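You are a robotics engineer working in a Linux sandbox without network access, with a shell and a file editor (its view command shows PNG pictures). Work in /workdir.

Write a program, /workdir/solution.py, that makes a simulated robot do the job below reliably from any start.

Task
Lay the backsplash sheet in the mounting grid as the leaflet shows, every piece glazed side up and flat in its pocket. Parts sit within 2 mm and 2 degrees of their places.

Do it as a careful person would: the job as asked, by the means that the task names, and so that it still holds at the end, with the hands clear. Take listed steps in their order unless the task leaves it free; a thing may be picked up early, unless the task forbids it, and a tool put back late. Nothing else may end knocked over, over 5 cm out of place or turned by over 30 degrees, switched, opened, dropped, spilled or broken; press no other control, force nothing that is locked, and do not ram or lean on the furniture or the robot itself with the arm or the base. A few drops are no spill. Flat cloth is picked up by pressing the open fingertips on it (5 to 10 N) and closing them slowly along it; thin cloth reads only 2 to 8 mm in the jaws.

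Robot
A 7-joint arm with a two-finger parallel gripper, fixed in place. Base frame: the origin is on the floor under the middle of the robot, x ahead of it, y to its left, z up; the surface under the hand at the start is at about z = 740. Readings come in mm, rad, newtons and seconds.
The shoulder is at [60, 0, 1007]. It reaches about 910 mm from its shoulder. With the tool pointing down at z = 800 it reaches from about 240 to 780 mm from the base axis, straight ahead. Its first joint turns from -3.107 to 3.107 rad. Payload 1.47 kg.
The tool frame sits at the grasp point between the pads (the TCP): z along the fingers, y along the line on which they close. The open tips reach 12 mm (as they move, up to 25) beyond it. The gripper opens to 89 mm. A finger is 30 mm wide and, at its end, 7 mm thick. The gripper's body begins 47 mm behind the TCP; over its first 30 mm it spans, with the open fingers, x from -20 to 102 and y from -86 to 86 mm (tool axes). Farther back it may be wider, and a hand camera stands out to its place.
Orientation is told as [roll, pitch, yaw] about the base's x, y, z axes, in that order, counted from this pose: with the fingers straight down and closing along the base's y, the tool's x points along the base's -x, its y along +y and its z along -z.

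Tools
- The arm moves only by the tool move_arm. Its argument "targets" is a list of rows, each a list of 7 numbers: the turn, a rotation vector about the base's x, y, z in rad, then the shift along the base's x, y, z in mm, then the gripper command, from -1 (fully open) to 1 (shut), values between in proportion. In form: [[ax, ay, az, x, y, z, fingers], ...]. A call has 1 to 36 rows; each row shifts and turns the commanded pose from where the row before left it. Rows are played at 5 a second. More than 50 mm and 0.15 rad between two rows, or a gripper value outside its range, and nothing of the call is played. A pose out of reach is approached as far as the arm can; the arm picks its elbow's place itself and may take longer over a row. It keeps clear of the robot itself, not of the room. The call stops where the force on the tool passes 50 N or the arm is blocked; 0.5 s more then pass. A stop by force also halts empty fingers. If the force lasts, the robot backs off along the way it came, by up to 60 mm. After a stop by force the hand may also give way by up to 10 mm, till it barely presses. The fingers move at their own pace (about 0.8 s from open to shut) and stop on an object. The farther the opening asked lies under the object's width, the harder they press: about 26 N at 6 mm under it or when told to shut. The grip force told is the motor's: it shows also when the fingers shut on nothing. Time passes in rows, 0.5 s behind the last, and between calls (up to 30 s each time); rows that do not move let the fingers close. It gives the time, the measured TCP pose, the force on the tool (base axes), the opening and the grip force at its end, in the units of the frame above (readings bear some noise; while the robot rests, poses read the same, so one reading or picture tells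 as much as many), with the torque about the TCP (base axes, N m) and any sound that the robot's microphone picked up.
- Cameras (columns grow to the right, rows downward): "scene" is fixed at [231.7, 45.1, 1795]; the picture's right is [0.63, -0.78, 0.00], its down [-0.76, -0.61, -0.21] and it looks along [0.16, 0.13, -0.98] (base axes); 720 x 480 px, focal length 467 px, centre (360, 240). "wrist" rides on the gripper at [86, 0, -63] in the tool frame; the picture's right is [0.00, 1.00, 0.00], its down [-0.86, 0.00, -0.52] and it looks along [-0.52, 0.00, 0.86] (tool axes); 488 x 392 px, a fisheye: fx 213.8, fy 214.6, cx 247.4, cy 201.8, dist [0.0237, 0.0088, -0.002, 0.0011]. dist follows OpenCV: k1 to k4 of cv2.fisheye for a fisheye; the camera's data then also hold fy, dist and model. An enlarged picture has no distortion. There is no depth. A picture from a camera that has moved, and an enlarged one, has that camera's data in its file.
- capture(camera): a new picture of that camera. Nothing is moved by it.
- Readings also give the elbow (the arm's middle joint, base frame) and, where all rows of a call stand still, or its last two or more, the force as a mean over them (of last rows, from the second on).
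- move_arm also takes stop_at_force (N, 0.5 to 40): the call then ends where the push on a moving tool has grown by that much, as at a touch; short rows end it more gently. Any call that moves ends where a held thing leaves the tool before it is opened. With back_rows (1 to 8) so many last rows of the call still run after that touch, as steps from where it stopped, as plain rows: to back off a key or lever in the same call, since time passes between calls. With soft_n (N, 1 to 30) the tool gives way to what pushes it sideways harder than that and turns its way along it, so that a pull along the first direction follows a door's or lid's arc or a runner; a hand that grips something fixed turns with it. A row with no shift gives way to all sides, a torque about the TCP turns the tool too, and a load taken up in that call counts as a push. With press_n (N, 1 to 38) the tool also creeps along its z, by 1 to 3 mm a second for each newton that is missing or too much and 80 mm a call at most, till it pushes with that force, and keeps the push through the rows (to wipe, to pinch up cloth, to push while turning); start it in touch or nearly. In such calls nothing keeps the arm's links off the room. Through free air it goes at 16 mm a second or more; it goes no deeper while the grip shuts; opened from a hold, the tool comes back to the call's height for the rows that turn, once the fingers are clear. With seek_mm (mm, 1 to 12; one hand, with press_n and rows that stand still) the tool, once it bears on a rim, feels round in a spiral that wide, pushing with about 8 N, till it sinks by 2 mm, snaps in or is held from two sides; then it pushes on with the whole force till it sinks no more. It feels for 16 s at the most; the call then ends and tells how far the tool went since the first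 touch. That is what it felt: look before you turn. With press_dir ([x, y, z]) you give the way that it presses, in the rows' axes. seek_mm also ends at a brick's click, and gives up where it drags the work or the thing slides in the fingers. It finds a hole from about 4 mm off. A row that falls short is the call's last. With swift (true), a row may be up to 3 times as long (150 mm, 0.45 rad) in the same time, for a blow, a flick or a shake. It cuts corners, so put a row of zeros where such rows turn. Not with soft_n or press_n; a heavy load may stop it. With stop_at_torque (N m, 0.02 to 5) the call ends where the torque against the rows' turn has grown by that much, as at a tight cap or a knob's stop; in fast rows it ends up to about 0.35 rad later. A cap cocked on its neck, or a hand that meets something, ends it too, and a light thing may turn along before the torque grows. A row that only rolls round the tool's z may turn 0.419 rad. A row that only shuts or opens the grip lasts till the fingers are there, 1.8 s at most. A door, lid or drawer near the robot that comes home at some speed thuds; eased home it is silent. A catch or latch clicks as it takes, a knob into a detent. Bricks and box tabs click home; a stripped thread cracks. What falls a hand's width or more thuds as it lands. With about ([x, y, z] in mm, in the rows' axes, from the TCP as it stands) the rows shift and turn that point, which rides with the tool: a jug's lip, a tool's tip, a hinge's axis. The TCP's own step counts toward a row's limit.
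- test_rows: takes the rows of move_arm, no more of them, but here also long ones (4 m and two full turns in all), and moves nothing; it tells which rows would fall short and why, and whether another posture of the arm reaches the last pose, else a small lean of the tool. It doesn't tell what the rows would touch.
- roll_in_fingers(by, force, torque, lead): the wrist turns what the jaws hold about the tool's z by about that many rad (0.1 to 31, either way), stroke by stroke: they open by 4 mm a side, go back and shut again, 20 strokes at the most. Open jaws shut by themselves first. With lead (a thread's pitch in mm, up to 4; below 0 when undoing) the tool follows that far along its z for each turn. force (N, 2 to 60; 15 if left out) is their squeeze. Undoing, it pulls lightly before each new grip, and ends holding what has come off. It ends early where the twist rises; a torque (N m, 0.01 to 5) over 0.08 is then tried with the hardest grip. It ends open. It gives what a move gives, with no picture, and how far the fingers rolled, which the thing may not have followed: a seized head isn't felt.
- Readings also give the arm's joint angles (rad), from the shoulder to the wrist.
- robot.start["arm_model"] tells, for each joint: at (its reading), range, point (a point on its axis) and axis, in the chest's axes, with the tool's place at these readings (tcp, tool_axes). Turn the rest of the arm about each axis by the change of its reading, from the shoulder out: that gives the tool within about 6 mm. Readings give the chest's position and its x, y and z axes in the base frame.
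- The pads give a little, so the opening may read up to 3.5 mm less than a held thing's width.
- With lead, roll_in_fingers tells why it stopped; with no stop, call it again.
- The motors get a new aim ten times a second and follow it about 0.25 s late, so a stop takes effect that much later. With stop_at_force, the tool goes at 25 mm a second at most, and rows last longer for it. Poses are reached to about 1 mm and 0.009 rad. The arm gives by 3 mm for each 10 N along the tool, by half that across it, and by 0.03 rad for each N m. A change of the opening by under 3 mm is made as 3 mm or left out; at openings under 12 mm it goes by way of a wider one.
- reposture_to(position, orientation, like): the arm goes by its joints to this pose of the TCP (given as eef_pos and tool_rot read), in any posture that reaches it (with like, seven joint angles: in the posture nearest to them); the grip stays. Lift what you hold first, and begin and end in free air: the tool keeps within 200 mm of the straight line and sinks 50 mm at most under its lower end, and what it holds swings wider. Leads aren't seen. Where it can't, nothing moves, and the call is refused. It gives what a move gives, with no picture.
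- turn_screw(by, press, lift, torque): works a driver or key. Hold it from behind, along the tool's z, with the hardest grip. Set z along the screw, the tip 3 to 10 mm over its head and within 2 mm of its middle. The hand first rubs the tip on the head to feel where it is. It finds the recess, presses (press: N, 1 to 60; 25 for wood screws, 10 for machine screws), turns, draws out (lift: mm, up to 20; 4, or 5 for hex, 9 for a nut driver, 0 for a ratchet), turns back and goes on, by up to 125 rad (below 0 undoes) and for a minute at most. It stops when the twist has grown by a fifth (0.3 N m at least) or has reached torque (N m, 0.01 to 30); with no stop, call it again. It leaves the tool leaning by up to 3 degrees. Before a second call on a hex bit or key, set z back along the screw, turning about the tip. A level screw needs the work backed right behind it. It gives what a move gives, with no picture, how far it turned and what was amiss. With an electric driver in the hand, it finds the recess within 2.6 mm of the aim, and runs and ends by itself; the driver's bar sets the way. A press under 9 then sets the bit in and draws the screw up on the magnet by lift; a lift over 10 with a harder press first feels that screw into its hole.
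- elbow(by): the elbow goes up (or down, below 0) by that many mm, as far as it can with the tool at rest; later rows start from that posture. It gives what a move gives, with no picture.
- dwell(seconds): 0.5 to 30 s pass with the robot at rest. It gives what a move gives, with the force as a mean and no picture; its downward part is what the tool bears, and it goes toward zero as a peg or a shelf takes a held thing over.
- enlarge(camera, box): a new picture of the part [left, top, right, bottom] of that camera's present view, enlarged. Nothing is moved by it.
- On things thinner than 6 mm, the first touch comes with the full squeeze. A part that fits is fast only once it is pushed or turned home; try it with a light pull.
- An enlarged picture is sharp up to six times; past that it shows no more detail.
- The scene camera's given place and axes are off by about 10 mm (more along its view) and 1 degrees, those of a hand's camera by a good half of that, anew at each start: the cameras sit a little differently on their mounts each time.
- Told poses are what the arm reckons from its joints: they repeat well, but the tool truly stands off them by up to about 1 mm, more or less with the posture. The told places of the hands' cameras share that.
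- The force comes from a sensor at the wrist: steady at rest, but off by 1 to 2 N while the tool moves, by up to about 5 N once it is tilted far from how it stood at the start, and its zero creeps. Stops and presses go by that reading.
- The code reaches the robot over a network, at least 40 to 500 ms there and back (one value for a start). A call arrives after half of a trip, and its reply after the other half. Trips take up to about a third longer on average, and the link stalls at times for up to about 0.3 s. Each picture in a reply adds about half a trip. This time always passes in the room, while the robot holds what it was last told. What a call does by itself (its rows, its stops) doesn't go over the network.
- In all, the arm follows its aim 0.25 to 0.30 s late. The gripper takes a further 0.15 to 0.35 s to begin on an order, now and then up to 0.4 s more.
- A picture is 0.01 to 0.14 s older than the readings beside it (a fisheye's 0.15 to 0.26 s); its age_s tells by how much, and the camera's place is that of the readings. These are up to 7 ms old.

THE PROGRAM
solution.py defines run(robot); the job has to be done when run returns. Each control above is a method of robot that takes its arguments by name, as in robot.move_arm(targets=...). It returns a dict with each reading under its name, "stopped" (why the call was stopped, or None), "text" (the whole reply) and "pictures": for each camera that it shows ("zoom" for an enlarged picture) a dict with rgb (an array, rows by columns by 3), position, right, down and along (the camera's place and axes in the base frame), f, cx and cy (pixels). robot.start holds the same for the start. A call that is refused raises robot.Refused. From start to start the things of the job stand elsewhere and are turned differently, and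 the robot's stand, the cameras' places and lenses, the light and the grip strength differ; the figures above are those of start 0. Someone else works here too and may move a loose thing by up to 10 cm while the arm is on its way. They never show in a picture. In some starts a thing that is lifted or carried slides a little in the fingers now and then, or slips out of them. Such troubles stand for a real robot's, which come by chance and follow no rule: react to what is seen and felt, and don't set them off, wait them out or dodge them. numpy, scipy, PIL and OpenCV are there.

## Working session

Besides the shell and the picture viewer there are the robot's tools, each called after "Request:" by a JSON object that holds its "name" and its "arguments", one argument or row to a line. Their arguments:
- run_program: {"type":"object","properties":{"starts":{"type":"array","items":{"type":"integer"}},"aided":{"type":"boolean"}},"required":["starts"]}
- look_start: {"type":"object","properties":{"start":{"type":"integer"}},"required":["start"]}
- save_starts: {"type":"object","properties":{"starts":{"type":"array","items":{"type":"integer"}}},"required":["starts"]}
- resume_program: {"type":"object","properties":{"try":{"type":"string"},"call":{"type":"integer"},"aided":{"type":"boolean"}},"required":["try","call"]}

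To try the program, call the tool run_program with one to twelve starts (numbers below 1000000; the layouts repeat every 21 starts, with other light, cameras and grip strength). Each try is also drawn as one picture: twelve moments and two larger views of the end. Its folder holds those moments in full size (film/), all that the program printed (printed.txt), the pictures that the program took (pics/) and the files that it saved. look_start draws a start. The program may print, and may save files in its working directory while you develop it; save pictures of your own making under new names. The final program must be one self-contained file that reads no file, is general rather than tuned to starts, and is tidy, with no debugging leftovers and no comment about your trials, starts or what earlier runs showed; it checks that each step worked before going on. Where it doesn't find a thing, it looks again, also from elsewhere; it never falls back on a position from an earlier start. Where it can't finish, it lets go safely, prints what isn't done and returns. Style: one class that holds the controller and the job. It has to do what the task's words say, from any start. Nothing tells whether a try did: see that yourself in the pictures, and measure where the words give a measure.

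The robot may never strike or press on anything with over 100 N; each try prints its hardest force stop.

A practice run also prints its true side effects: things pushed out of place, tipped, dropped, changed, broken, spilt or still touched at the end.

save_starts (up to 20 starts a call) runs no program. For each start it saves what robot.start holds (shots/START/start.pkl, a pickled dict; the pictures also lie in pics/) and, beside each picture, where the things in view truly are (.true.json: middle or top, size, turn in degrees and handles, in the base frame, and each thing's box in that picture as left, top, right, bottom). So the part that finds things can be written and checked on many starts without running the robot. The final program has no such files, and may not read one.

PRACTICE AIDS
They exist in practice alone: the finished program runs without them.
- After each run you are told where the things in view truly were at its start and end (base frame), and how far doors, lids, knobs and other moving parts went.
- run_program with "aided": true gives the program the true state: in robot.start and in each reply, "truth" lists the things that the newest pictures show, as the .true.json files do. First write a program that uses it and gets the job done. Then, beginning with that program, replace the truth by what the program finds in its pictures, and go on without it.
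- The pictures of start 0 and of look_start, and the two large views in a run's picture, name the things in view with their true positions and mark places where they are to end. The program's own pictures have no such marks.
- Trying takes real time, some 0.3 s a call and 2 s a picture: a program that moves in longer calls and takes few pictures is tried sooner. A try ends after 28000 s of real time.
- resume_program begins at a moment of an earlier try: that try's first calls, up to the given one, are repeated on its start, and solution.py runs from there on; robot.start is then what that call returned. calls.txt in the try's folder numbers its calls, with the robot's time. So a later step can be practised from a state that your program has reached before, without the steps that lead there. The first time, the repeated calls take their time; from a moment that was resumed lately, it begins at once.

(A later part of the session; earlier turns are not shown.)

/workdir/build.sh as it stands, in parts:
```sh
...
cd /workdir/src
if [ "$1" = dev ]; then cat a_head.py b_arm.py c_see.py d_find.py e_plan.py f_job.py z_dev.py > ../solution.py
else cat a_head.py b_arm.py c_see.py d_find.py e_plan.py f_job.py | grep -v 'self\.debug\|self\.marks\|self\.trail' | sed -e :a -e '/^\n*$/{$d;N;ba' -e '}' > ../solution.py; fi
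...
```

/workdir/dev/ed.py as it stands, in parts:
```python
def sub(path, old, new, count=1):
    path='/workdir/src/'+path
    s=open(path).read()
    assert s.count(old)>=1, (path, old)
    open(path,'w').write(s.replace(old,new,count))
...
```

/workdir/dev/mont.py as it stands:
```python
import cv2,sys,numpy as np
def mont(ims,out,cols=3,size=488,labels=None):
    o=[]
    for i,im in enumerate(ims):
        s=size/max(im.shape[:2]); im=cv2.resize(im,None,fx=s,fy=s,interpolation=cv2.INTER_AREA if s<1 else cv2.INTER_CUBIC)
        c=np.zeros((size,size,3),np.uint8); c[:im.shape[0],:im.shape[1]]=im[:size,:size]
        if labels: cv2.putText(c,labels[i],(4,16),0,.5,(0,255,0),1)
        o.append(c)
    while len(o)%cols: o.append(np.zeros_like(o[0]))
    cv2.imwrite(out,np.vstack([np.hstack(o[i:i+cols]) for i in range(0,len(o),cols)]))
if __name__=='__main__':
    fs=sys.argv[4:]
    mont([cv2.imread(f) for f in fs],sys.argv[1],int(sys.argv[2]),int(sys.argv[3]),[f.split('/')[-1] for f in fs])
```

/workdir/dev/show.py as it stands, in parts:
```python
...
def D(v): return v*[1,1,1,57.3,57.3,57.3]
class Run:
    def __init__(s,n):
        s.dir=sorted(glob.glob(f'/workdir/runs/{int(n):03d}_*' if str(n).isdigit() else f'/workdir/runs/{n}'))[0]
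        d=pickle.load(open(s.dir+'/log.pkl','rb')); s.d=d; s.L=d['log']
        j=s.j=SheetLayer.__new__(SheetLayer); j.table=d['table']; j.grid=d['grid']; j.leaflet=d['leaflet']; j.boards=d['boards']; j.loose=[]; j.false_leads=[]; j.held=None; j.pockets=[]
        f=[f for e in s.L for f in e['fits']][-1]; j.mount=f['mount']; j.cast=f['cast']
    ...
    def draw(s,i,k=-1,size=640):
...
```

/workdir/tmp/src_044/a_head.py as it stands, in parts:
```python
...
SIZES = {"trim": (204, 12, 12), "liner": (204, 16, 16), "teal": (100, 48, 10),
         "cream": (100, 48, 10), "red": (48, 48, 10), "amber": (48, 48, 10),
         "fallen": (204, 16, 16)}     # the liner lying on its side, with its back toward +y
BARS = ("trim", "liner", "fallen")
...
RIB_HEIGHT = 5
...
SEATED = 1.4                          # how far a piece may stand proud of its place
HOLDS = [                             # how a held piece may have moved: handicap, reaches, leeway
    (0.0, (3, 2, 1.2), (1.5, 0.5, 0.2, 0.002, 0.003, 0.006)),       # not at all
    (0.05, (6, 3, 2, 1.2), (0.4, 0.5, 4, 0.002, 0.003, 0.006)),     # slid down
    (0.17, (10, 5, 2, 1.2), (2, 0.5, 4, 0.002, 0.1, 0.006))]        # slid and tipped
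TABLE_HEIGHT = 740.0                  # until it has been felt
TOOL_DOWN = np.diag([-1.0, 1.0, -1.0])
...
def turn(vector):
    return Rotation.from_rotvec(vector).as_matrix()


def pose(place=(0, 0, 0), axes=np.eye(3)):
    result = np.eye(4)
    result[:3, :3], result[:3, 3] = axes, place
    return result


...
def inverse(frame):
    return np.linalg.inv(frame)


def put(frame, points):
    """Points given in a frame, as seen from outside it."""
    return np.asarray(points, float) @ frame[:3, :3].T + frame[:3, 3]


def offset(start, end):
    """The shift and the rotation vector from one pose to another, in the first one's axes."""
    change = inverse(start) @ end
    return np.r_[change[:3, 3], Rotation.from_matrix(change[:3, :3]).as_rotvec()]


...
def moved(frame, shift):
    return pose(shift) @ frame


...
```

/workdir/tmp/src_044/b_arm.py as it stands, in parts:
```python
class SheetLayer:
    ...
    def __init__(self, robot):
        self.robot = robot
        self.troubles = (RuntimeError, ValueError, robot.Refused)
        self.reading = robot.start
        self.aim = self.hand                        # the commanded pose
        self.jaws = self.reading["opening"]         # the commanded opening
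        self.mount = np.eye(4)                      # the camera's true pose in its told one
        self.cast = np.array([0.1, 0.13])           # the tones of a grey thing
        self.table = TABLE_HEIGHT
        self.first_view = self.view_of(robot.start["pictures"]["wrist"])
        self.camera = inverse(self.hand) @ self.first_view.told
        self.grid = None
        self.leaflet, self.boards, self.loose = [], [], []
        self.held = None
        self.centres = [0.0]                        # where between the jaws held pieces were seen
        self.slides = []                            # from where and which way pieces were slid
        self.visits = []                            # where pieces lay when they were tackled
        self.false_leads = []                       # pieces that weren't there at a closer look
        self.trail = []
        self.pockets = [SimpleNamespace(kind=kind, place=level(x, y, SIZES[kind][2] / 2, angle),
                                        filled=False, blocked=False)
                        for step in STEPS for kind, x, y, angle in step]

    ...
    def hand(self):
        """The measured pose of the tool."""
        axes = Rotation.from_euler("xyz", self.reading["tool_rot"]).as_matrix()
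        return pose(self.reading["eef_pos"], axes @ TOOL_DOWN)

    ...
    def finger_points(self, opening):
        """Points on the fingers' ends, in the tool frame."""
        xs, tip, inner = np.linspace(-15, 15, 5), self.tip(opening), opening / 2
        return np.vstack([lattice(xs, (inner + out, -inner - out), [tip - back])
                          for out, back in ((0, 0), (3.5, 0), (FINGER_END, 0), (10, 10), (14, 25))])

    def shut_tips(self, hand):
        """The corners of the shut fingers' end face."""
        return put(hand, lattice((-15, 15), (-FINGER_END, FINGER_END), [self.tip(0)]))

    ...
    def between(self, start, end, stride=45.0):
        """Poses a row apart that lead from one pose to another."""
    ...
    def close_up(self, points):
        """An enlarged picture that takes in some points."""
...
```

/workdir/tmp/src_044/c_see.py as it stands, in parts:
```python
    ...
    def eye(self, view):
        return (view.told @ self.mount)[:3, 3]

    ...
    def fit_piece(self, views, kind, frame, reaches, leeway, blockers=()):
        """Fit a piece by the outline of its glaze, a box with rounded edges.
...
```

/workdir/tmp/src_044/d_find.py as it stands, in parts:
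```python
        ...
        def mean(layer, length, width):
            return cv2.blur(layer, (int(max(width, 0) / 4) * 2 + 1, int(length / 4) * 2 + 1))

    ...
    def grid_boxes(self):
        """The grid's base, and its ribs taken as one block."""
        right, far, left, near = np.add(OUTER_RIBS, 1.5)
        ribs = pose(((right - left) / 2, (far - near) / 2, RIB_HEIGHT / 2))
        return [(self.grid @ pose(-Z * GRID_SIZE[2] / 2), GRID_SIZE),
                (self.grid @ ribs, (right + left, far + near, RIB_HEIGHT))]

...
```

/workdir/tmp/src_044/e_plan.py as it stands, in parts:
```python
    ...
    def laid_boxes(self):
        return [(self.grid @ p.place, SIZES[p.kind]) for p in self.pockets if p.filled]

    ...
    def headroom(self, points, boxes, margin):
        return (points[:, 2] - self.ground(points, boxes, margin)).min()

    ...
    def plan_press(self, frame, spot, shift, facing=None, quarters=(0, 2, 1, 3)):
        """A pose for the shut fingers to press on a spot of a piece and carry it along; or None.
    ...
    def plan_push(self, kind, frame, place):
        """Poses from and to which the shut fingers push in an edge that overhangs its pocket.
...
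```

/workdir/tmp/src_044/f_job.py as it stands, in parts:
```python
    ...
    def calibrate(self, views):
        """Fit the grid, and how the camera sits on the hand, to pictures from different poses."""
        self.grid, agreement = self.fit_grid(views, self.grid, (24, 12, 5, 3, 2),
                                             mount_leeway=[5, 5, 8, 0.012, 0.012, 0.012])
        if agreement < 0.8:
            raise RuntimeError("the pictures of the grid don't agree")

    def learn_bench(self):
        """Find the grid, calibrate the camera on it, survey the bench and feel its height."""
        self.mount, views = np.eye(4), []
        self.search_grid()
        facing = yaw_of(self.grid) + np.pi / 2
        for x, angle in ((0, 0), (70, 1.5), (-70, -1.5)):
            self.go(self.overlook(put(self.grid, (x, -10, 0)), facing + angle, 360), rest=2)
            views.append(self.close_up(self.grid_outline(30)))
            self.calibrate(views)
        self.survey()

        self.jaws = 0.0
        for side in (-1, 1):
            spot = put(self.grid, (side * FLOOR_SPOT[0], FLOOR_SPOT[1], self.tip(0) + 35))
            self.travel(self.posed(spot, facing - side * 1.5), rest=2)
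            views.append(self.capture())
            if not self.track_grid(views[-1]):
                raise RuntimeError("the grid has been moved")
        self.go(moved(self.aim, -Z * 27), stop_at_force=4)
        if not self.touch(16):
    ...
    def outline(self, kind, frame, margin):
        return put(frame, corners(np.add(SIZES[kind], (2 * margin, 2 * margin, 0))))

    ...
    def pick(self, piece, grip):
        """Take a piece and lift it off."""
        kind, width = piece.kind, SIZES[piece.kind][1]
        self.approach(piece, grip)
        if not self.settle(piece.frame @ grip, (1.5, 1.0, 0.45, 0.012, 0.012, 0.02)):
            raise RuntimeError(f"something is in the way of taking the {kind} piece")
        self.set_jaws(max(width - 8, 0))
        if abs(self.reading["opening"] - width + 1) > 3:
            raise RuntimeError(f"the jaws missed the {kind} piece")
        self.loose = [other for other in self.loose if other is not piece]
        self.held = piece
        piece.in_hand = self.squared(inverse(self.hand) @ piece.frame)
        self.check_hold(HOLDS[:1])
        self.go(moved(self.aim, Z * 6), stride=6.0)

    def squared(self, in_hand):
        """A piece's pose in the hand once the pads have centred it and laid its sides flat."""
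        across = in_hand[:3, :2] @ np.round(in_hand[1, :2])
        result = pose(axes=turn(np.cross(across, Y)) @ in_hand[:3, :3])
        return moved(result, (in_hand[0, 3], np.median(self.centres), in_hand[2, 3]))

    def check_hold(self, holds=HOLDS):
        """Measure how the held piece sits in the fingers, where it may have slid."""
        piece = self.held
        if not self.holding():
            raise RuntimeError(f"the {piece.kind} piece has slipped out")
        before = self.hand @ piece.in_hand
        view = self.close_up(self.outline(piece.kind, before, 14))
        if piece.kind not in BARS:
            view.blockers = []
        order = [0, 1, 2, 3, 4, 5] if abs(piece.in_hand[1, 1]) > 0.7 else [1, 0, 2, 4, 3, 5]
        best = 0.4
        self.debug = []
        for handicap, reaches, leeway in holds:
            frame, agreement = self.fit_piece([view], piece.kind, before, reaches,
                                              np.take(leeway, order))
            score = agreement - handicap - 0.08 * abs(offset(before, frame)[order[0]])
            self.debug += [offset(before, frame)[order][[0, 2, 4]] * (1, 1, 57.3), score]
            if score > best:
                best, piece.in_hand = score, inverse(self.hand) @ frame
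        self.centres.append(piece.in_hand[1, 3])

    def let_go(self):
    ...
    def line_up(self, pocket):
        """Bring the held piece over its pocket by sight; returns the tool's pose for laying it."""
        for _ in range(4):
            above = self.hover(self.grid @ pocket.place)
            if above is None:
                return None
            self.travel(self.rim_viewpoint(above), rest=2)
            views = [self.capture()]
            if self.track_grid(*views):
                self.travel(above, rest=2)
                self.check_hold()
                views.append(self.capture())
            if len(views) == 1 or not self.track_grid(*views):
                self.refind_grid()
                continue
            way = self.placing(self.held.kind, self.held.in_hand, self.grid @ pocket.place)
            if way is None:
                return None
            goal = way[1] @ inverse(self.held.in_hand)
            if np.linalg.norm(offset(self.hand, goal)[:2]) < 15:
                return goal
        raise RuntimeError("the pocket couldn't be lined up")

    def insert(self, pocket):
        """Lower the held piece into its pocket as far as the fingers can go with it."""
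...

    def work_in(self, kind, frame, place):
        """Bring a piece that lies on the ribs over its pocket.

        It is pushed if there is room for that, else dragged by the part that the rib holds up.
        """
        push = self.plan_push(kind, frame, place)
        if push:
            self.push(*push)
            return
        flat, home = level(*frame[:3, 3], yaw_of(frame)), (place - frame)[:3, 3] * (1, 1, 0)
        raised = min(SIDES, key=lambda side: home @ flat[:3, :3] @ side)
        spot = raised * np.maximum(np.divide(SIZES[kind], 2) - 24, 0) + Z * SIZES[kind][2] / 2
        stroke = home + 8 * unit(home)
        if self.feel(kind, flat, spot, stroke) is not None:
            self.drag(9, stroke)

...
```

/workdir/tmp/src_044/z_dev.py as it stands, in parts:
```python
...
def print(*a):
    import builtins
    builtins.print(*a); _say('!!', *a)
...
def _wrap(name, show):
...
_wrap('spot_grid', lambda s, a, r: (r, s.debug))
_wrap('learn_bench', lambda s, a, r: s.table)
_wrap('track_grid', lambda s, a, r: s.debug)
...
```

```bash
cd /workdir && python3 - <<'E'
import sys; sys.path.insert(0,'dev')
from ed import *
between('a_head.py','HOLDS = [','TABLE_HEIGHT','''GRASPED = [                           # how a piece may sit in the jaws: handicap, reaches, leeway
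    (0.0, (3, 2, 1.2), (1.5, 0.5, 0.2, 0.002, 0.003, 0.006))]
CARRIED = [                           # how it may have moved since; the pads hold it sideways
    (0.0, (3, 2, 1.2), (1.5, 0.05, 0.2, 0.002, 0.003, 0.001)),      # not at all
    (0.05, (6, 3, 2, 1.2), (0.4, 0.05, 4, 0.002, 0.003, 0.001)),    # slid down
    (0.17, (10, 5, 2, 1.2), (2, 0.05, 4, 0.002, 0.1, 0.001))]       # slid and tipped
''')
sub('b_arm.py','''        self.aim = self.hand                        # the commanded pose
''','''        self.bias = np.zeros(3)                     # of the tool's readings against the camera's
        self.aim = self.hand                        # the commanded pose
''')
sub('b_arm.py','self.centres = [0.0]                        #','self.centres = []                           #')
sub('b_arm.py','pose(self.reading["eef_pos"], axes @ TOOL_DOWN)','pose(self.reading["eef_pos"] - self.bias, axes @ TOOL_DOWN)')
sub('f_job.py','''    def learn_bench(self):''','''    def match_readings(self, views):
        """Make the tool's readings agree with the camera's, from pictures that face all ways."""
        gaps = np.array([offset(view.hand, view.told @ inverse(self.camera)) for view in views])
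        slopes = np.vstack([np.c_[view.hand[:2, :3].T, np.eye(3)] for view in views])
        change = np.linalg.lstsq(slopes, gaps[:, :3].ravel(), rcond=None)[0]
        self.bias = self.bias - np.r_[change[:2], 0]
        self.camera = pose(change[2:], turn(gaps[:, 3:].mean(0))) @ self.camera
        self.debug = self.bias, self.camera[:3, 3]

    def learn_bench(self):''')
sub('f_job.py','''        self.calibrate(views)

    def prepare''','''        self.calibrate(views)
        self.match_readings(views)

    def prepare''')
sub('f_job.py','''        self.check_hold(HOLDS[:1])
''','''        self.check_hold(GRASPED)
        self.centres.append(piece.in_hand[1, 3])
        piece.in_hand[1, 3] = np.median(self.centres)
''')
sub('f_job.py','np.median(self.centres), in_hand[2, 3]))','np.median(self.centres or [0]), in_hand[2, 3]))')
sub('f_job.py','def check_hold(self, holds=HOLDS):','def check_hold(self, holds):')
sub('f_job.py','self.check_hold()','self.check_hold(CARRIED)')
sub('f_job.py','''        before = self.hand @ piece.in_hand
        view = self.close_up(self.outline(piece.kind, before, 14))
''','''        view = self.close_up(self.outline(piece.kind, self.hand @ piece.in_hand, 14))
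        hand = view.told @ inverse(self.camera)     # steadier than the tool's own reading
        before = hand @ piece.in_hand
''')
sub('f_job.py','''score, inverse(self.hand) @ frame
        self.centres.append(piece.in_hand[1, 3])
''','''score, inverse(hand) @ frame
''')
between('f_job.py','    def work_in(','        flat, home =','''    def work_in(self, kind, frame, place):
        """Bring a piece that lies on the ribs over its pocket.

        It is pushed if there is room for that, else dragged by the part that the rib holds up.
        """
        push = self.plan_push(kind, frame, place)
        if push or kind in BARS:
            for start, end in [push] if push else self.plan_side_pushes(kind, place):
                self.push(start, end)
            return
''')
s=open('src/e_plan.py').read().rstrip('\n')
s+='''

    def plan_side_pushes(self, kind, place):
        """Poses from and to which the shut fingers push each long side of a bar, low down.

        A bar that has rolled off a rib leans away from it, so a higher push has to go farther.
        """
        (_, width, height), pushes = SIZES[kind], []
        for out in (-Y, Y):
            side, way = put(place, out * width / 2), place[:3, :3] @ out
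            end = self.plan_press(place, out * (width / 2 + 15), 8 * way, quarters=(0, 2))
            if end is None:
                continue
            end = moved(end, way * ((side - self.shut_tips(end)) @ way).max())
            fingers = put(end, self.finger_points(0))
            room = self.headroom(fingers, self.grid_boxes() + self.laid_boxes(), 8.0)
            end = moved(end, Z * (1.2 - room))
            contact = min(self.shut_tips(end), key=lambda tip: tip @ way)[2] - self.grid[2, 3]
            if contact < height:
                pushes.append((moved(end, 7 * way), moved(end, -0.35 * (contact - RIB_HEIGHT) * way)))
        return pushes

'''
open('src/e_plan.py','w').write(s)
sub('z_dev.py',"_wrap('learn_bench'","_wrap('match_readings', lambda s, a, r: s.debug)\n_wrap('learn_bench'")
E
head -3 src/f_job.py; tail -c 200 tmp/src_044/e_plan.py | cat -A | tail -4; cat dev/exp.py | head -40; ./build.sh dev
```

```text
    # ------------------------------------------------------------------ getting to know the bench

    def grid_outline(self, margin=20):
                if self.headroom(fingers, self.grid_boxes() + self.laid_boxes(), 1.0) > 0.5:$
                    return moved(end, back), moved(end, -2.5 * way)$
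        return None$
$
"""exp.py RUN 'filled indices expr' SNIPPET : solution.py = dev build + saved state of RUN + snippet (uses j)"""
import sys,pickle,os,subprocess,numpy as np
d=pickle.load(open(f'/workdir/runs/{sys.argv[1]}/log.pkl','rb'))
f=[f for e in d['log'] for f in e['fits']][-1]
subprocess.run(['/workdir/build.sh','dev'])
st=dict(mount=f['mount'].tolist(),cast=f['cast'].tolist(),grid=d['grid'].tolist(),table=float(d['table']),
        leaflet=[(a.tolist(),list(map(float,b))) for a,b in d['leaflet']],boards=[(a.tolist(),list(map(float,b))) for a,b in d['boards']])
body=''.join('        '+l for l in open(sys.argv[3]))
open('/workdir/solution.py','a').write(f'''
def run(robot):
    S={st!r}
    if "wrist" not in robot.start.get("pictures", {{}}) or "dist" not in robot.start["pictures"]["wrist"]:
        robot.start["pictures"] = robot.capture(camera="wrist")["pictures"]
    j = Dev(robot)
    j.mount, j.cast, j.grid, j.table = np.array(S['mount']), np.array(S['cast']), np.array(S['grid']), S['table']
    j.leaflet = [(np.array(a), np.array(b)) for a, b in S['leaflet']]; j.boards = [(np.array(a), tuple(b)) for a, b in S['boards']]
    for i in {sys.argv[2]}: j.pockets[i].filled = True
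    try:
{body}
    except Exception: print(_tb.format_exc())
    _pk.dump(dict(log=_LOG, grid=j.grid, table=j.table, leaflet=j.leaflet, boards=j.boards), open('log.pkl', 'wb'))
    open('dev.txt', 'w').write('\\n'.join(_OUT) + '\\n')
''')
1772 ../solution.py
```

```bash
cd /workdir && cat > dev/rehold.py <<'E'
import glob,re,numpy as np,collections,pickle,sys
sys.path.insert(0,'dev')
from show import *
from multiprocessing import Pool
def one(d):
    try: R=Run(d[5:])
    except Exception as e: return []
    j=R.j; j.bias=np.zeros(3)
    v=R.view(0); j.camera=inverse(j.hand)@v.told
    cal=[f for e in R.L for f in e['fits'] if f['kind']=='grid' and 'mount_leeway' in f['k']][-1]
    if len(cal['views'])<6: return []
    j.match_readings([R.view(i) for i in cal['views']])
    out=[]; centres=[]; held=None
    for i,e in enumerate(R.L):
        F=[f for f in e['fits'] if f['kind']!='grid']
        if not F or tuple(F[0]['reaches'])!=(3,2,1.2): continue
        v=R.view(i); hand=v.told@inverse(j.camera); kind=F[0]['kind']; j.mount=F[0]['mount']
        if kind not in BARS: v.blockers=[]
        if len(F)==1:
            held=inverse(hand)@F[0]['out'][0]; centres.append(held[1,3]); held[1,3]=np.median(centres); continue
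        before=hand@held; order=[0,1,2,3,4,5] if abs(held[1,1])>.7 else [1,0,2,4,3,5]
        new=[];old=[]
        for (h,re_,lee),f in zip(CARRIED,F):
            T,q=j.fit_piece([v],kind,before,re_,np.take(lee,order))
            new.append((q-h-.08*abs(offset(before,T)[order[0]]),D(offset(before,T)[order])))
            T,q=f['out']; old.append((q-h-.08*abs(offset(f['frame'],T)[order[0]]),D(offset(before,T)[order])))
        a=max(range(3),key=lambda k:new[k][0]); b=max(range(3),key=lambda k:old[k][0])
        out.append((d[5:],i,kind,a,new[a],b,old[b],offset(j.hand,hand)[:3]))
        if new[a][0]>.4: held=held@pose(*(lambda c:(c[:3],turn(np.radians(c[3:]))))(new[a][1][np.argsort(order)]))
    return out
if __name__=='__main__':
    ds=sorted(sum([glob.glob(f'runs/{p}_*') for p in sys.argv[1:]],[]))
    with Pool(6) as p: O=sum(p.map(one,ds),[])
    print('hand gap',np.mean([o[7] for o in O],0),np.std([o[7] for o in O],0))
    for k in SIZES:
        r=[o for o in O if o[2]==k and o[3]==0 and o[5]==0]
        if r: print(k,len(r),'new q %.2f'%np.mean([o[4][0] for o in r]),'sd',np.std([o[4][1] for o in r],0),'| old q %.2f'%np.mean([o[6][0] for o in r]),np.std([o[6][1] for o in r],0))
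    for o in O:
        if o[3]!=o[5] or o[4][0]<.5 or np.abs(o[4][1]-o[6][1])[[0,2]].max()>.6: print(o[0],o[1],o[2],'new',o[3],'%.2f'%o[4][0],o[4][1],'old',o[5],'%.2f'%o[6][0],o[6][1])
E
sed -i "s/j.held=None; j.pockets=\[\]/j.held=None; j.pockets=[]; j.bias=np.zeros(3)/" dev/show.py; nproc; time python3 dev/rehold.py 040 041 046 035
```

```text
2
hand gap [0.06 0.02 0.01] [0.17 0.19 0.19]
trim 24 new q 0.95 sd [0.15 0.01 0.09 0.   0.11 0.01] | old q 0.93 [0.15 0.23 0.2  0.11 0.13 0.14]
liner 19 new q 0.89 sd [0.45 0.01 0.07 0.   0.09 0.01] | old q 0.88 [0.42 0.54 0.24 0.08 0.09 0.24]
teal 55 new q 0.86 sd [0.44 0.01 0.09 0.01 0.09 0.01] | old q 0.86 [0.43 0.13 0.19 0.1  0.1  0.14]
cream 66 new q 0.91 sd [0.36 0.01 0.06 0.01 0.07 0.01] | old q 0.91 [0.39 0.08 0.17 0.05 0.09 0.08]
red 35 new q 0.77 sd [0.21 0.01 0.05 0.01 0.02 0.  ] | old q 0.78 [0.31 0.1  0.16 0.06 0.06 0.13]
amber 28 new q 0.91 sd [0.28 0.01 0.05 0.   0.02 0.  ] | old q 0.91 [0.41 0.24 0.2  0.08 0.06 0.08]
035_start42 80 teal new 1 0.79 [ 0.28 -0.01  0.08 -0.02 -0.02 -0.  ] old 0 0.82 [-0.11 -0.1  -0.01 -0.05 -0.07  0.02]
035_start42 94 cream new 0 0.85 [-0.44  0.01  0.11  0.01 -0.08 -0.01] old 1 0.82 [-0.14  0.16 -0.02  0.06 -0.07  0.09]
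035_start42 122 amber new 1 0.76 [-0.18 -0.01  0.36 -0.    0.02 -0.  ] old 0 0.82 [-0.16 -0.25  0.25 -0.03  0.04  0.01]
035_start44 50 teal new 1 0.84 [ 0.03 -0.02  0.19  0.01 -0.02 -0.  ] old 1 0.84 [ 0.95 -0.1   0.51  0.03  0.06 -0.01]
035_start44 57 cream new 0 0.87 [ 0.79 -0.02  0.17 -0.02  0.09 -0.  ] old 1 0.86 [ 0.26 -0.08  0.09 -0.02 -0.03  0.01]
035_start44 64 cream new 0 0.89 [ 0.69 -0.01  0.22 -0.01  0.11 -0.01] old 1 0.84 [ 0.34 -0.09  0.22 -0.1   0.01 -0.09]
035_start44 71 cream new 0 0.86 [ 0.78 -0.02  0.14 -0.    0.09 -0.01] old 1 0.87 [ 0.21 -0.07  0.04  0.04 -0.07 -0.05]
035_start44 88 red new 0 0.87 [ 0.08 -0.02 -0.01  0.02  0.01 -0.01] old 1 0.82 [ 0.01 -0.15  0.04  0.03  0.06 -0.17]
035_start45 50 teal new 0 0.81 [-0.74 -0.01 -0.2  -0.01 -0.19 -0.  ] old 1 0.77 [-0.55 -0.11 -0.3   0.01 -0.08 -0.04]
035_start45 53 teal new 0 0.75 [-0.55 -0.   -0.13 -0.   -0.17 -0.  ] old 1 0.70 [-0.28 -0.   -0.23  0.05  0.02 -0.08]
035_start45 109 amber new 0 0.91 [ 0.2  -0.   -0.03  0.    0.01 -0.  ] old 1 0.92 [-0.15  0.02 -0.19  0.11  0.01  0.1 ]
035_start46 110 amber new 0 0.78 [ 0.19  0.01 -0.02 -0.01  0.03  0.  ] old 1 0.79 [-0.72  0.39 -0.78 -0.08 -0.08  0.07]
035_start47 18 trim new 0 0.87 [-0.16 -0.   -0.32  0.   -0.34  0.01] old 1 0.83 [-0.08 -0.21 -1.26 -0.08  0.06 -0.35]
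035_start47 66 teal new 0 0.88 [-0.18 -0.02  0.02 -0.02  0.12  0.01] old 1 0.84 [-0.12 -0.18  0.06  0.01  0.17  0.18]
035_start47 73 cream new 0 0.86 [ 0.15 -0.    0.07  0.    0.07 -0.  ] old 0 0.96 [-0.52 -0.17 -0.34  0.07  0.07  0.13]
035_start47 86 cream new 0 0.98 [0.06 0.   0.12 0.   0.1  0.01] old 1 0.94 [0.38 0.03 0.36 0.03 0.06 0.07]
035_start47 155 amber new 0 0.95 [ 0.35  0.   -0.08  0.    0.01 -0.  ] old 1 0.91 [ 0.81 -0.13  0.16  0.   -0.08  0.01]
035_start48 72 cream new 0 0.98 [ 0.11 -0.01  0.07 -0.    0.08  0.  ] old 1 0.94 [ 0.34 -0.04  0.24 -0.1   0.03  0.04]
035_start48 86 red new 0 0.71 [-0.16  0.   -0.01 -0.    0.01  0.  ] old 1 0.89 [-0.57  0.24 -0.5   0.03  0.02  0.09]
035_start48 93 red new 0 0.74 [-0.11 -0.   -0.03  0.01  0.02 -0.  ] old 1 0.83 [ 0.73  0.41 -0.85  0.01  0.18 -0.12]
035_start49 42 teal new 0 0.91 [-0.27 -0.01 -0.   -0.    0.03 -0.01] old 1 0.86 [ 0.21 -0.06  0.18  0.03  0.1  -0.1 ]
035_start49 70 cream new 0 0.90 [ 0.19 -0.    0.05 -0.    0.03  0.  ] old 1 0.85 [ 0.11 -0.02  0.08 -0.1  -0.02  0.03]
035_start49 84 red new 0 0.65 [-0.32 -0.   -0.05  0.01  0.02  0.  ] old 1 0.73 [-0.81  0.33 -0.59 -0.01  0.16  0.08]
035_start51 51 teal new 0 0.87 [-0.91 -0.   -0.08  0.   -0.13  0.  ] old 1 0.88 [-0.36 -0.01  0.08 -0.   -0.04  0.04]
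035_start51 65 cream new 0 0.84 [ 0.52 -0.01  0.1  -0.    0.07 -0.  ] old 1 0.89 [-0.12 -0.17 -0.23  0.02  0.06  0.03]
035_start51 75 cream new 0 0.93 [ 0.34  0.    0.13 -0.    0.07  0.  ] old 0 0.97 [-0.49 -0.01 -0.01 -0.03 -0.19 -0.  ]
035_start51 94 red new 0 0.80 [-0.06  0.01  0.01 -0.01 -0.   -0.  ] old 1 0.79 [ 0.41 -0.04 -0.27  0.02  0.1  -0.05]
035_start53 26 liner new 1 0.82 [-0.05  0.    0.7  -0.    0.02 -0.02] old 0 0.96 [ 0.01 -0.03  0.09 -0.17  0.17 -0.54]
035_start53 40 teal new 0 0.80 [-0.19  0.    0.04 -0.01 -0.05 -0.01] old 0 0.89 [ 0.44 -0.26 -0.38  0.07 -0.04 -0.27]
035_start53 67 cream new 0 0.89 [ 0.82  0.    0.18 -0.01  0.12 -0.01] old 0 0.91 [-0.4   0.04 -0.32 -0.08 -0.02 -0.11]
035_start53 70 cream new 1 0.88 [ 0.39 -0.   -3.62 -0.01  0.01 -0.  ] old 1 0.87 [-1.08  0.02 -4.25 -0.04 -0.25 -0.04]
035_start53 87 red new 0 0.64 [ 0.17  0.   -0.03 -0.01  0.03 -0.  ] old 1 0.68 [ 0.96  0.39 -0.72 -0.02 -0.09 -0.02]
040_start42 104 amber new 0 0.88 [ 0.31  0.   -0.06 -0.    0.03  0.  ] old 1 0.83 [-0.33  0.18  0.24 -0.02  0.03 -0.08]
040_start46 27 liner new 0 0.94 [ 0.08 -0.01  0.13  0.01  0.11  0.01] old 1 0.85 [-0.   -0.3   0.55 -0.21 -0.05  0.12]
040_start46 78 red new 0 0.77 [-0.06  0.01 -0.08  0.01  0.03  0.  ] old 1 0.73 [-0.22  0.05 -0.23  0.09 -0.05 -0.05]
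040_start46 90 red new 0 0.85 [ 0.33 -0.   -0.02  0.01  0.02 -0.01] old 1 0.79 [-0.43 -0.21  0.61 -0.02 -0.02 -0.21]
040_start46 113 amber new 0 0.57 [ 0.    0.01 -0.01 -0.01  0.    0.  ] old 1 0.54 [-0.61  0.37 -0.39 -0.05 -0.1  -0.03]
040_start54 17 trim new 1 0.89 [-0.43 -0.01  1.8   0.    0.14 -0.01] old 0 0.86 [ 0.4  -0.08  0.03 -0.1   0.26  0.06]
040_start54 47 teal new 0 0.82 [-1.12 -0.02 -0.15 -0.01 -0.13 -0.01] old 1 0.85 [-0.06 -0.15  0.18  0.    0.07 -0.07]
040_start56 43 teal new 0 0.88 [-0.02 -0.02  0.03  0.01 -0.   -0.  ] old 1 0.81 [-0.81 -0.09 -0.35  0.04  0.1   0.05]
040_start56 50 teal new 0 0.87 [-0.27 -0.02  0.05 -0.01  0.05 -0.01] old 1 0.80 [-1.09 -0.11 -0.28  0.03  0.04 -0.07]
040_start56 92 red new 0 0.81 [-0.13  0.02 -0.03 -0.01  0.01 -0.  ] old 1 0.77 [ 0.13  0.1  -0.24 -0.02 -0.05 -0.16]
040_start56 99 amber new 1 0.78 [-0.23 -0.02 -0.39 -0.   -0.01  0.  ] old 0 0.78 [-0.38 -0.23 -0.43  0.07 -0.03  0.09]
040_start57 83 red new 0 0.82 [ 0.09  0.01 -0.03 -0.02  0.02  0.  ] old 1 0.79 [ 0.61  0.22 -0.48  0.01 -0.06  0.11]
040_start57 90 amber new 1 0.83 [ 0.2  -0.02  0.47 -0.    0.01  0.  ] old 0 0.65 [-0.37 -0.37 -0.    0.01 -0.02  0.02]
040_start60 41 teal new 0 0.81 [ 0.77  0.01  0.04 -0.01  0.03  0.  ] old 1 0.78 [-0.13  0.17 -0.29  0.17 -0.16 -0.12]
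040_start60 104 amber new 0 0.89 [ 0.38 -0.   -0.07 -0.01 -0.02  0.  ] old 1 0.82 [-0.   -0.02 -0.33 -0.06  0.13  0.03]
040_start61 51 teal new 0 0.91 [ 0.09 -0.01  0.07  0.01 -0.02  0.  ] old 1 0.85 [-0.22 -0.15 -0.17 -0.03  0.11  0.08]
040_start61 58 teal new 0 0.88 [ 0.49 -0.02  0.07 -0.02  0.09 -0.01] old 1 0.85 [ 1.37 -0.17  0.59 -0.21  0.06 -0.13]
040_start61 88 cream new 1 0.86 [-0.14  0.01 -0.04  0.02 -0.08  0.  ] old 0 0.88 [-0.58  0.01 -0.29  0.18 -0.05  0.01]
040_start61 102 red new 0 0.79 [-0.18 -0.01  0.04 -0.01  0.    0.  ] old 1 0.77 [-0.34 -0.07  0.2  -0.06 -0.11  0.04]
040_start61 109 amber new 0 0.80 [-0.57 -0.01  0.02  0.    0.02  0.  ] old 1 0.81 [-0.02 -0.28 -0.07 -0.05  0.02 -0.01]
040_start61 119 amber new 0 0.81 [ 0.16 -0.01 -0.05 -0.01 -0.03 -0.  ] old 1 0.77 [-1.24 -0.01 -0.95  0.16  0.1   0.06]
040_start61 122 amber new 2 0.72 [ 1.03  0.01 -0.37 -0.    2.97 -0.  ] old 0 0.61 [-1.47  0.07 -0.93  0.23  0.08  0.06]
040_start61 125 amber new 0 0.99 [-0.08  0.    0.01 -0.    0.01  0.  ] old 1 0.80 [-2.24 -0.33 -0.2   0.18 -2.92 -0.03]
040_start63 48 teal new 0 0.82 [ 0.33 -0.03  0.15  0.01  0.08  0.  ] old 1 0.85 [-0.02 -0.32  0.01  0.03 -0.01  0.22]
040_start63 97 amber new 0 0.71 [-0.13 -0.01 -0.02  0.01 -0.    0.  ] old 2 0.59 [-1.28 -0.37 -3.49  0.06  7.15  0.2 ]
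041_start55 80 cream new 1 0.92 [ 0.1  -0.01  0.17 -0.02  0.04  0.  ] old 0 0.91 [-0.88 -0.03 -0.11 -0.1  -0.12  0.03]
041_start55 118 amber new 2 0.78 [ 0.63 -0.   -3.44  0.   -2.7   0.  ] old 1 0.79 [-0.43  0.3  -3.01  0.    0.    0.05]
041_start55 121 amber new 0 0.99 [ 0.08 -0.01  0.01  0.   -0.   -0.  ] old 2 0.74 [ 0.01 -0.11  0.02 -0.01  0.15  0.  ]
041_start58 34 teal new 0 0.78 [-1.04 -0.02 -0.22 -0.02 -0.16 -0.01] old 1 0.71 [ 0.4  -0.22  0.35  0.04 -0.1   0.11]
041_start58 98 amber new 0 0.91 [ 0.17  0.01  0.02 -0.01  0.04  0.  ] old 1 0.85 [-0.11  0.12  0.31 -0.01  0.07  0.07]
041_start64 29 liner new 0 0.87 [-0.73 -0.01  0.02  0.01  0.01  0.  ] old 1 0.83 [-0.35 -0.21 -0.24  0.02  0.22  0.04]
041_start64 50 teal new 0 0.84 [-1.19 -0.01 -0.13  0.   -0.13 -0.  ] old 1 0.85 [-0.26 -0.07  0.2   0.06 -0.05  0.05]
041_start64 104 amber new 1 0.86 [ 0.25  0.01 -5.23 -0.01 -0.01  0.  ] old 2 0.69 [ 1.03  0.1  -5.5   0.01 -2.15  0.01]
041_start65 27 liner new 0 0.82 [ 0.03  0.    0.16 -0.    0.18 -0.01] old 1 0.91 [-0.23 -1.21  1.02 -0.06 -0.1  -0.02]
041_start65 43 teal new 0 0.91 [ 0.49 -0.    0.1   0.    0.08 -0.  ] old 1 0.88 [ 0.2   0.03  0.02  0.03  0.03 -0.12]
041_start65 52 teal new 0 0.78 [-1.11 -0.01 -0.21 -0.   -0.11 -0.  ] old 1 0.80 [ 0.18 -0.19  0.22 -0.06  0.18  0.2 ]
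041_start65 80 red new 0 0.79 [-0.18 -0.01 -0.06  0.    0.02  0.  ] old 1 0.84 [-0.3  -0.05 -0.19 -0.03  0.04  0.14]
041_start66 48 teal new 0 0.84 [-0.18  0.   -0.13 -0.   -0.18  0.  ] old 1 0.81 [-0.87 -0.04 -0.68 -0.03 -0.07 -0.03]
041_start66 57 teal new 0 0.82 [ 0.47 -0.    0.03  0.01  0.    0.  ] old 1 0.77 [-0.64  0.01 -0.64 -0.08  0.03 -0.01]
041_start67 25 trim new 0 0.75 [-0.14 -0.01 -0.3   0.01 -0.31  0.01] old 1 0.83 [-0.01 -0.   -1.67  0.13 -0.04  0.23]
041_start67 34 liner new 0 0.91 [-1.   -0.   -0.05  0.   -0.08  0.01] old 0 0.92 [ 0.04 -0.47 -0.01  0.04  0.05 -0.13]
041_start67 41 teal new 0 0.84 [ 0.69  0.01  0.05 -0.   -0.01  0.01] old 1 0.78 [-0.53  0.08 -0.66 -0.   -0.05 -0.04]
041_start67 54 teal new 0 0.91 [-0.01 -0.01 -0.1  -0.01  0.01 -0.01] old 1 0.85 [-0.43 -0.09 -0.39  0.03  0.01 -0.03]
041_start67 95 red new 0 0.67 [ 0.07 -0.01 -0.06 -0.01  0.01  0.  ] old 1 0.63 [-0.13  0.33 -0.02  0.05  0.03 -0.1 ]
041_start68 94 red new 0 0.76 [-0.22 -0.02 -0.06 -0.   -0.02  0.  ] old 1 0.75 [-0.1  -0.08  0.01 -0.04  0.03  0.07]
041_start68 110 amber new 1 0.92 [-0.09 -0.    0.09  0.    0.04  0.  ] old 2 0.74 [ 0.2  -0.09 -0.57 -0.01  3.09  0.07]
041_start68 120 amber new 0 0.91 [ 0.56  0.02  0.06 -0.   -0.02  0.  ] old 2 0.78 [ 0.66 -0.2  -0.68 -0.08 -2.48 -0.  ]
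041_start70 41 teal new 0 0.92 [-0.1  -0.01  0.09  0.    0.05 -0.01] old 1 0.84 [-0.61 -0.11 -0.17 -0.01  0.11 -0.1 ]
041_start70 90 amber new 0 0.61 [ 0.16 -0.02  0.03  0.01 -0.01  0.  ] old 1 0.81 [ 0.55 -0.4   0.26  0.09 -0.02  0.07]
041_start71 41 teal new 0 0.83 [ 0.32  0.02 -0.1   0.01 -0.07  0.02] old 1 0.79 [-0.56  0.05 -0.64 -0.06 -0.04  0.07]
046_start20 27 liner new 1 0.59 [ 0.01  0.01 -2.6  -0.    0.   -0.03] old 0 0.57 [-0.76 -0.29  0.07  0.09  0.09 -0.51]
046_start20 54 teal new 0 0.88 [-0.55 -0.02 -0.07 -0.01 -0.11  0.  ] old 1 0.86 [-0.27 -0.08  0.    0.02 -0.05  0.03]
046_start20 82 red new 0 0.72 [ 0.39 -0.02 -0.08 -0.    0.01 -0.  ] old 1 0.65 [ 0.09 -0.22  0.04 -0.05  0.05 -0.01]
real	0m15.974s
user	0m27.755s
sys	0m2.366s
```

```bash
cd /workdir && python3 - <<'E'
import sys
sys.path.insert(0,'dev')
from show import *
ims=[];lab=[]
for n,i in (('041_start64',50),('041_start65',52),('041_start58',34),('046_start20',27)):
    R=Run(n)
    p=max(k for k in range(i) if R.L[k]['fits'] and tuple(R.L[k]['fits'][0]['reaches'])==(3,2,1.2))
    for k in (p,i):
        R.j.reading=R.L[k]['r']
        f=R.L[k]['fits'][0]
        ims.append(R.draw(k,0,size=440)); lab.append(f'{n} {k}')
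        v=R.view(k); print(n,k,D(offset(f['frame'],f['out'][0])),f['out'][1])
mont(ims[::2]+ims[1::2],'tmp/m.png',4,440,lab[::2]+lab[1::2])
E
```

```text
041_start64 48 [-0.26 -0.7   0.05  0.01  0.06 -0.04] 0.9021739130434783
041_start64 50 [-2.08  0.02 -0.03  0.01 -0.07 -0.19] 0.9347826086956522
041_start65 50 [-0.16 -0.58 -0.11 -0.01  0.04  0.1 ] 0.9130434782608696
041_start65 52 [-1.12  0.67 -0.21  0.   -0.1   0.07] 0.8695652173913043
041_start58 32 [-0.29  0.38 -0.06  0.01 -0.06  0.14] 0.8478260869565217
041_start58 34 [-2.36  0.4  -0.1  -0.01 -0.11 -0.18] 0.8586956521739131
046_start20 25 [-0.25  0.31  0.08 -0.    0.05  0.07] 0.9827586206896551
046_start20 27 [-1.16 -1.29 -0.    0.01  0.01 -0.44] 0.6656746031746031
```

View /workdir/tmp/m.png

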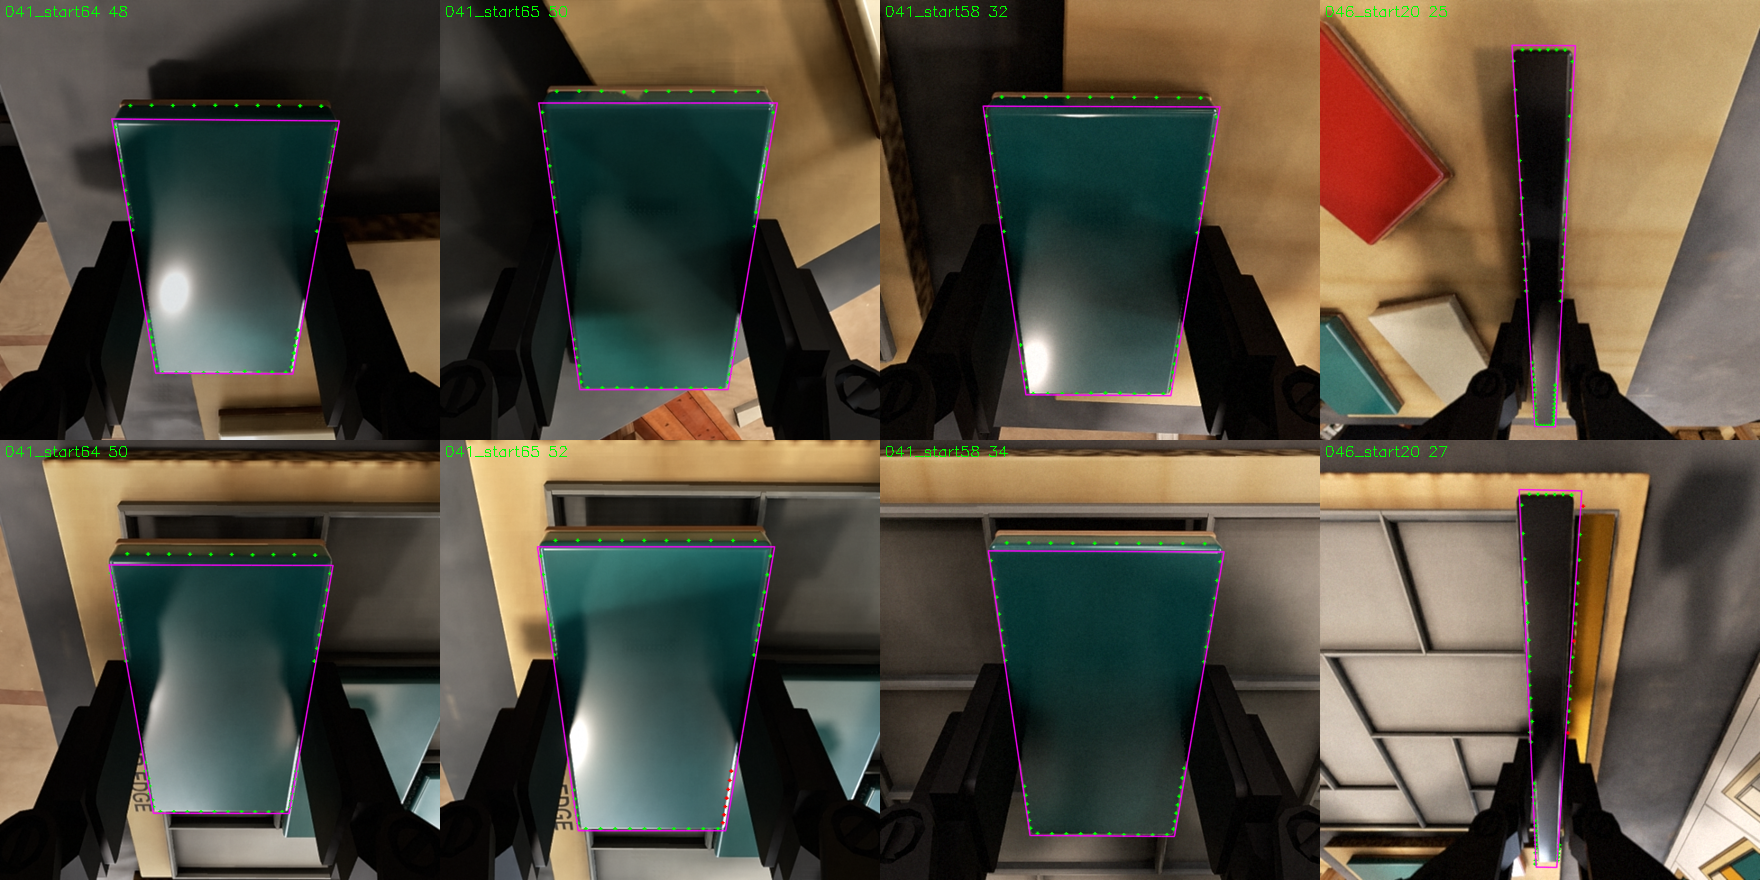

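```bash
cd /workdir && cat > tmp/hat.py <<'E'
import glob,sys
sys.path.insert(0,'dev')
from show import *
from multiprocessing import Pool
def one(d):
    try: R=Run(d[5:])
    except Exception as e: return []
    j=R.j; v=R.view(0); j.camera=inverse(j.hand)@v.told
    cal=[f for e in R.L for f in e['fits'] if f['kind']=='grid' and 'mount_leeway' in f['k']][-1]
    if len(cal['views'])<6: return []
    j.match_readings([R.view(i) for i in cal['views']])
    out=[]; j.centres=[]; last=None
    for i,e in enumerate(R.L):
        F=[f for f in e['fits'] if f['kind']!='grid']
        if not F: continue
        if tuple(F[0]['reaches'])!=(3,2,1.2): continue
        v=R.view(i); hand=v.told@inverse(j.camera); kind=F[0]['kind']; j.mount=F[0]['mount']
        if kind not in BARS: v.blockers=[]
        if len(F)==1:
            raw=moved(j.hand,j.bias); ih=inverse(raw)@F[0]['frame']
            ih=j.squared(inverse(j.hand)@F[0]['frame']); order=[0,1,2,3,4,5] if abs(ih[1,1])>.7 else [1,0,2,4,3,5]
            T,q=j.fit_piece([v],kind,hand@ih,GRASPED[0][1],np.take((3,)+GRASPED[0][2][1:],order))
            held=inverse(hand)@T; j.centres.append(held[1,3]); held[1,3]=np.median(j.centres); last=(ih[0,3],held[0,3]); continue
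        if last is None: continue
        T,q=j.fit_piece([v],kind,hand@held,CARRIED[0][1],np.take((3,)+CARRIED[0][2][1:],order))
        T1,q1=j.fit_piece([v],kind,hand@held,CARRIED[1][1],np.take(CARRIED[1][2],order))
        if abs(offset(hand@held,T1)[2])<1.5: out.append((kind,*last,(inverse(hand)@T)[0,3],d[5:],i))
        last=None
    return out
if __name__=='__main__':
    ds=sorted(sum([glob.glob(f'runs/{p}_*') for p in sys.argv[1:]],[]))
    with Pool(2) as p: O=sum(p.map(one,ds),[])
    for k in SIZES:
        a=np.array([o[1:4] for o in O if o[0]==k])
        if not len(a): continue
        d=np.c_[a[:,1]-a[:,0],a[:,2]-a[:,0],a[:,2]-a[:,1]]; v=d.var(0)
        print(k,len(a),'mean p-0,h-0,h-p',d.mean(0),'sd',d.std(0),'max',abs(d).max(0),'hat',np.sqrt(np.abs([(v[0]+v[1]-v[2])/2,(v[0]+v[2]-v[1])/2,(v[1]+v[2]-v[0])/2])))
    print([(o[0],round(o[2]-o[1],1),round(o[3]-o[1],1),o[4],o[5]) for o in O if abs(o[2]-o[1])>1.2])
E
python3 tmp/hat.py 035 040 041 046 | sed 's/np.float64//g'
```

```text
trim 23 mean p-0,h-0,h-p [-0.01  0.01  0.02] sd [0.35 0.36 0.16] max [1.34 1.38 0.4 ] hat [0.34 0.1  0.12]
liner 23 mean p-0,h-0,h-p [-0.12 -0.24 -0.12] sd [0.35 0.45 0.47] max [1.18 1.39 1.23] hat [0.23 0.26 0.38]
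teal 83 mean p-0,h-0,h-p [-0.72 -0.74 -0.03] sd [0.55 0.51 0.59] max [2.32 1.99 1.27] hat [0.33 0.44 0.39]
cream 78 mean p-0,h-0,h-p [-0.64 -0.3   0.34] sd [0.57 0.46 0.34] max [1.99 2.15 1.15] hat [0.46 0.34 0.05]
red 51 mean p-0,h-0,h-p [-0.45 -0.55 -0.09] sd [0.55 0.52 0.19] max [1.88 1.65 0.44] hat [0.52 0.2  0.02]
amber 50 mean p-0,h-0,h-p [-1.27 -1.16  0.11] sd [0.64 0.6  0.39] max [2.82 2.26 1.12] hat [0.55 0.32 0.23]
[('teal', (-1.6), (-0.8), '035_start42', 66), ('cream', (-1.6), (-1.1), '035_start42', 94), ('amber', (-1.5), (-1.1), '035_start42', 129), ('teal', (-1.3), (-0.5), '035_start44', 34), ('teal', (-1.3), (-0.5), '035_start44', 41), ('cream', (-1.4), (-0.6), '035_start44', 64), ('cream', (-1.5), (-0.6), '035_start44', 71), ('amber', (-1.9), (-1.6), '035_start44', 95), ('amber', (-1.8), (-1.9), '035_start44', 103), ('teal', (-2.0), (-0.9), '035_start45', 34), ('cream', (-1.9), (-1.0), '035_start45', 67), ('cream', (-1.4), (-0.5), '035_start45', 74), ('amber', (-2.3), (-2.0), '035_start45', 102), ('amber', (-2.2), (-1.8), '035_start45', 109), ('cream', (-1.9), (-2.2), '035_start46', 81), ('red', (-1.2), (-1.4), '035_start46', 91), ('red', (-1.9), (-1.6), '035_start46', 101), ('amber', (-1.5), (-1.0), '035_start46', 110), ('amber', (-1.4), (-1.6), '035_start46', 209), ('amber', (-1.2), (-1.2), '035_start48', 110), ('teal', (-1.3), (-0.8), '035_start49', 49), ('cream', (-1.6), (-1.0), '035_start49', 77), ('amber', (-1.8), (-1.2), '035_start49', 98), ('amber', (-1.8), (-1.7), '035_start51', 101), ('amber', (-1.8), (-1.4), '035_start51', 108), ('teal', (-1.4), (-1.5), '035_start53', 47), ('cream', (-2.0), (-1.1), '035_start53', 67), ('amber', (-1.6), (-1.0), '035_start53', 136), ('teal', (-1.6), (-1.1), '040_start42', 42), ('cream', (-1.8), (-0.9), '040_start46',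 71), ('red', (-1.6), (-1.6), '040_start46', 78), ('amber', (-2.8), (-2.3), '040_start46', 99), ('amber', (-1.7), (-1.6), '040_start46', 113), ('amber', (-1.5), (-1.8), '040_start54', 99), ('amber', (-1.4), (-1.2), '040_start56', 99), ('cream', (-1.6), (-0.6), '040_start57', 62), ('amber', (-1.8), (-2.1), '040_start57', 90), ('teal', (-1.4), (-0.4), '040_start60', 41), ('teal', (-2.3), (-1.6), '040_start60', 48), ('teal', (-1.5), (-0.8), '040_start60', 55), ('cream', (-1.7), (-0.5), '040_start60', 62), ('amber', (-1.6), (-1.1), '040_start60', 104), ('red', (-1.3), (-1.0), '040_start61', 102), ('amber', (-1.6), (-1.3), '040_start61', 119), ('trim', (-1.3), (-1.4), '040_start63', 18), ('teal', (-1.6), (-1.5), '040_start63', 34), ('teal', (-1.4), (-0.9), '041_start55', 41), ('teal', (-1.4), (-0.9), '041_start55', 48), ('cream', (-1.3), (-0.7), '041_start55', 87), ('amber', (-1.4), (-0.5), '041_start55', 108), ('teal', (-1.9), (-1.1), '041_start58', 41), ('amber', (-1.7), (-1.7), '041_start58', 98), ('amber', (-1.3), (-0.8), '041_start58', 112), ('cream', (-1.5), (-0.7), '041_start64', 64), ('amber', (-1.2), (-1.7), '041_start64', 120), ('teal', (-1.5), (-1.0), '041_start65', 43), ('amber', (-1.6), (-1.3), '041_start65', 97), ('amber', (-1.3), (-0.9), '041_start66', 117), ('cream', (-1.5), (-0.9), '041_start67', 74), ('amber', (-2.3), (-1.6), '041_start67', 112), ('amber', (-1.5), (-1.7), '041_start67', 122), ('teal', (-1.5), (-1.6), '041_start68', 53), ('amber', (-1.7), (-1.2), '041_start68', 120), ('red', (-1.3), (-0.8), '041_start71', 98), ('amber', (-1.5), (-1.5), '041_start71', 107), ('cream', (-1.3), (-0.6), '046_start20', 61)]
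```

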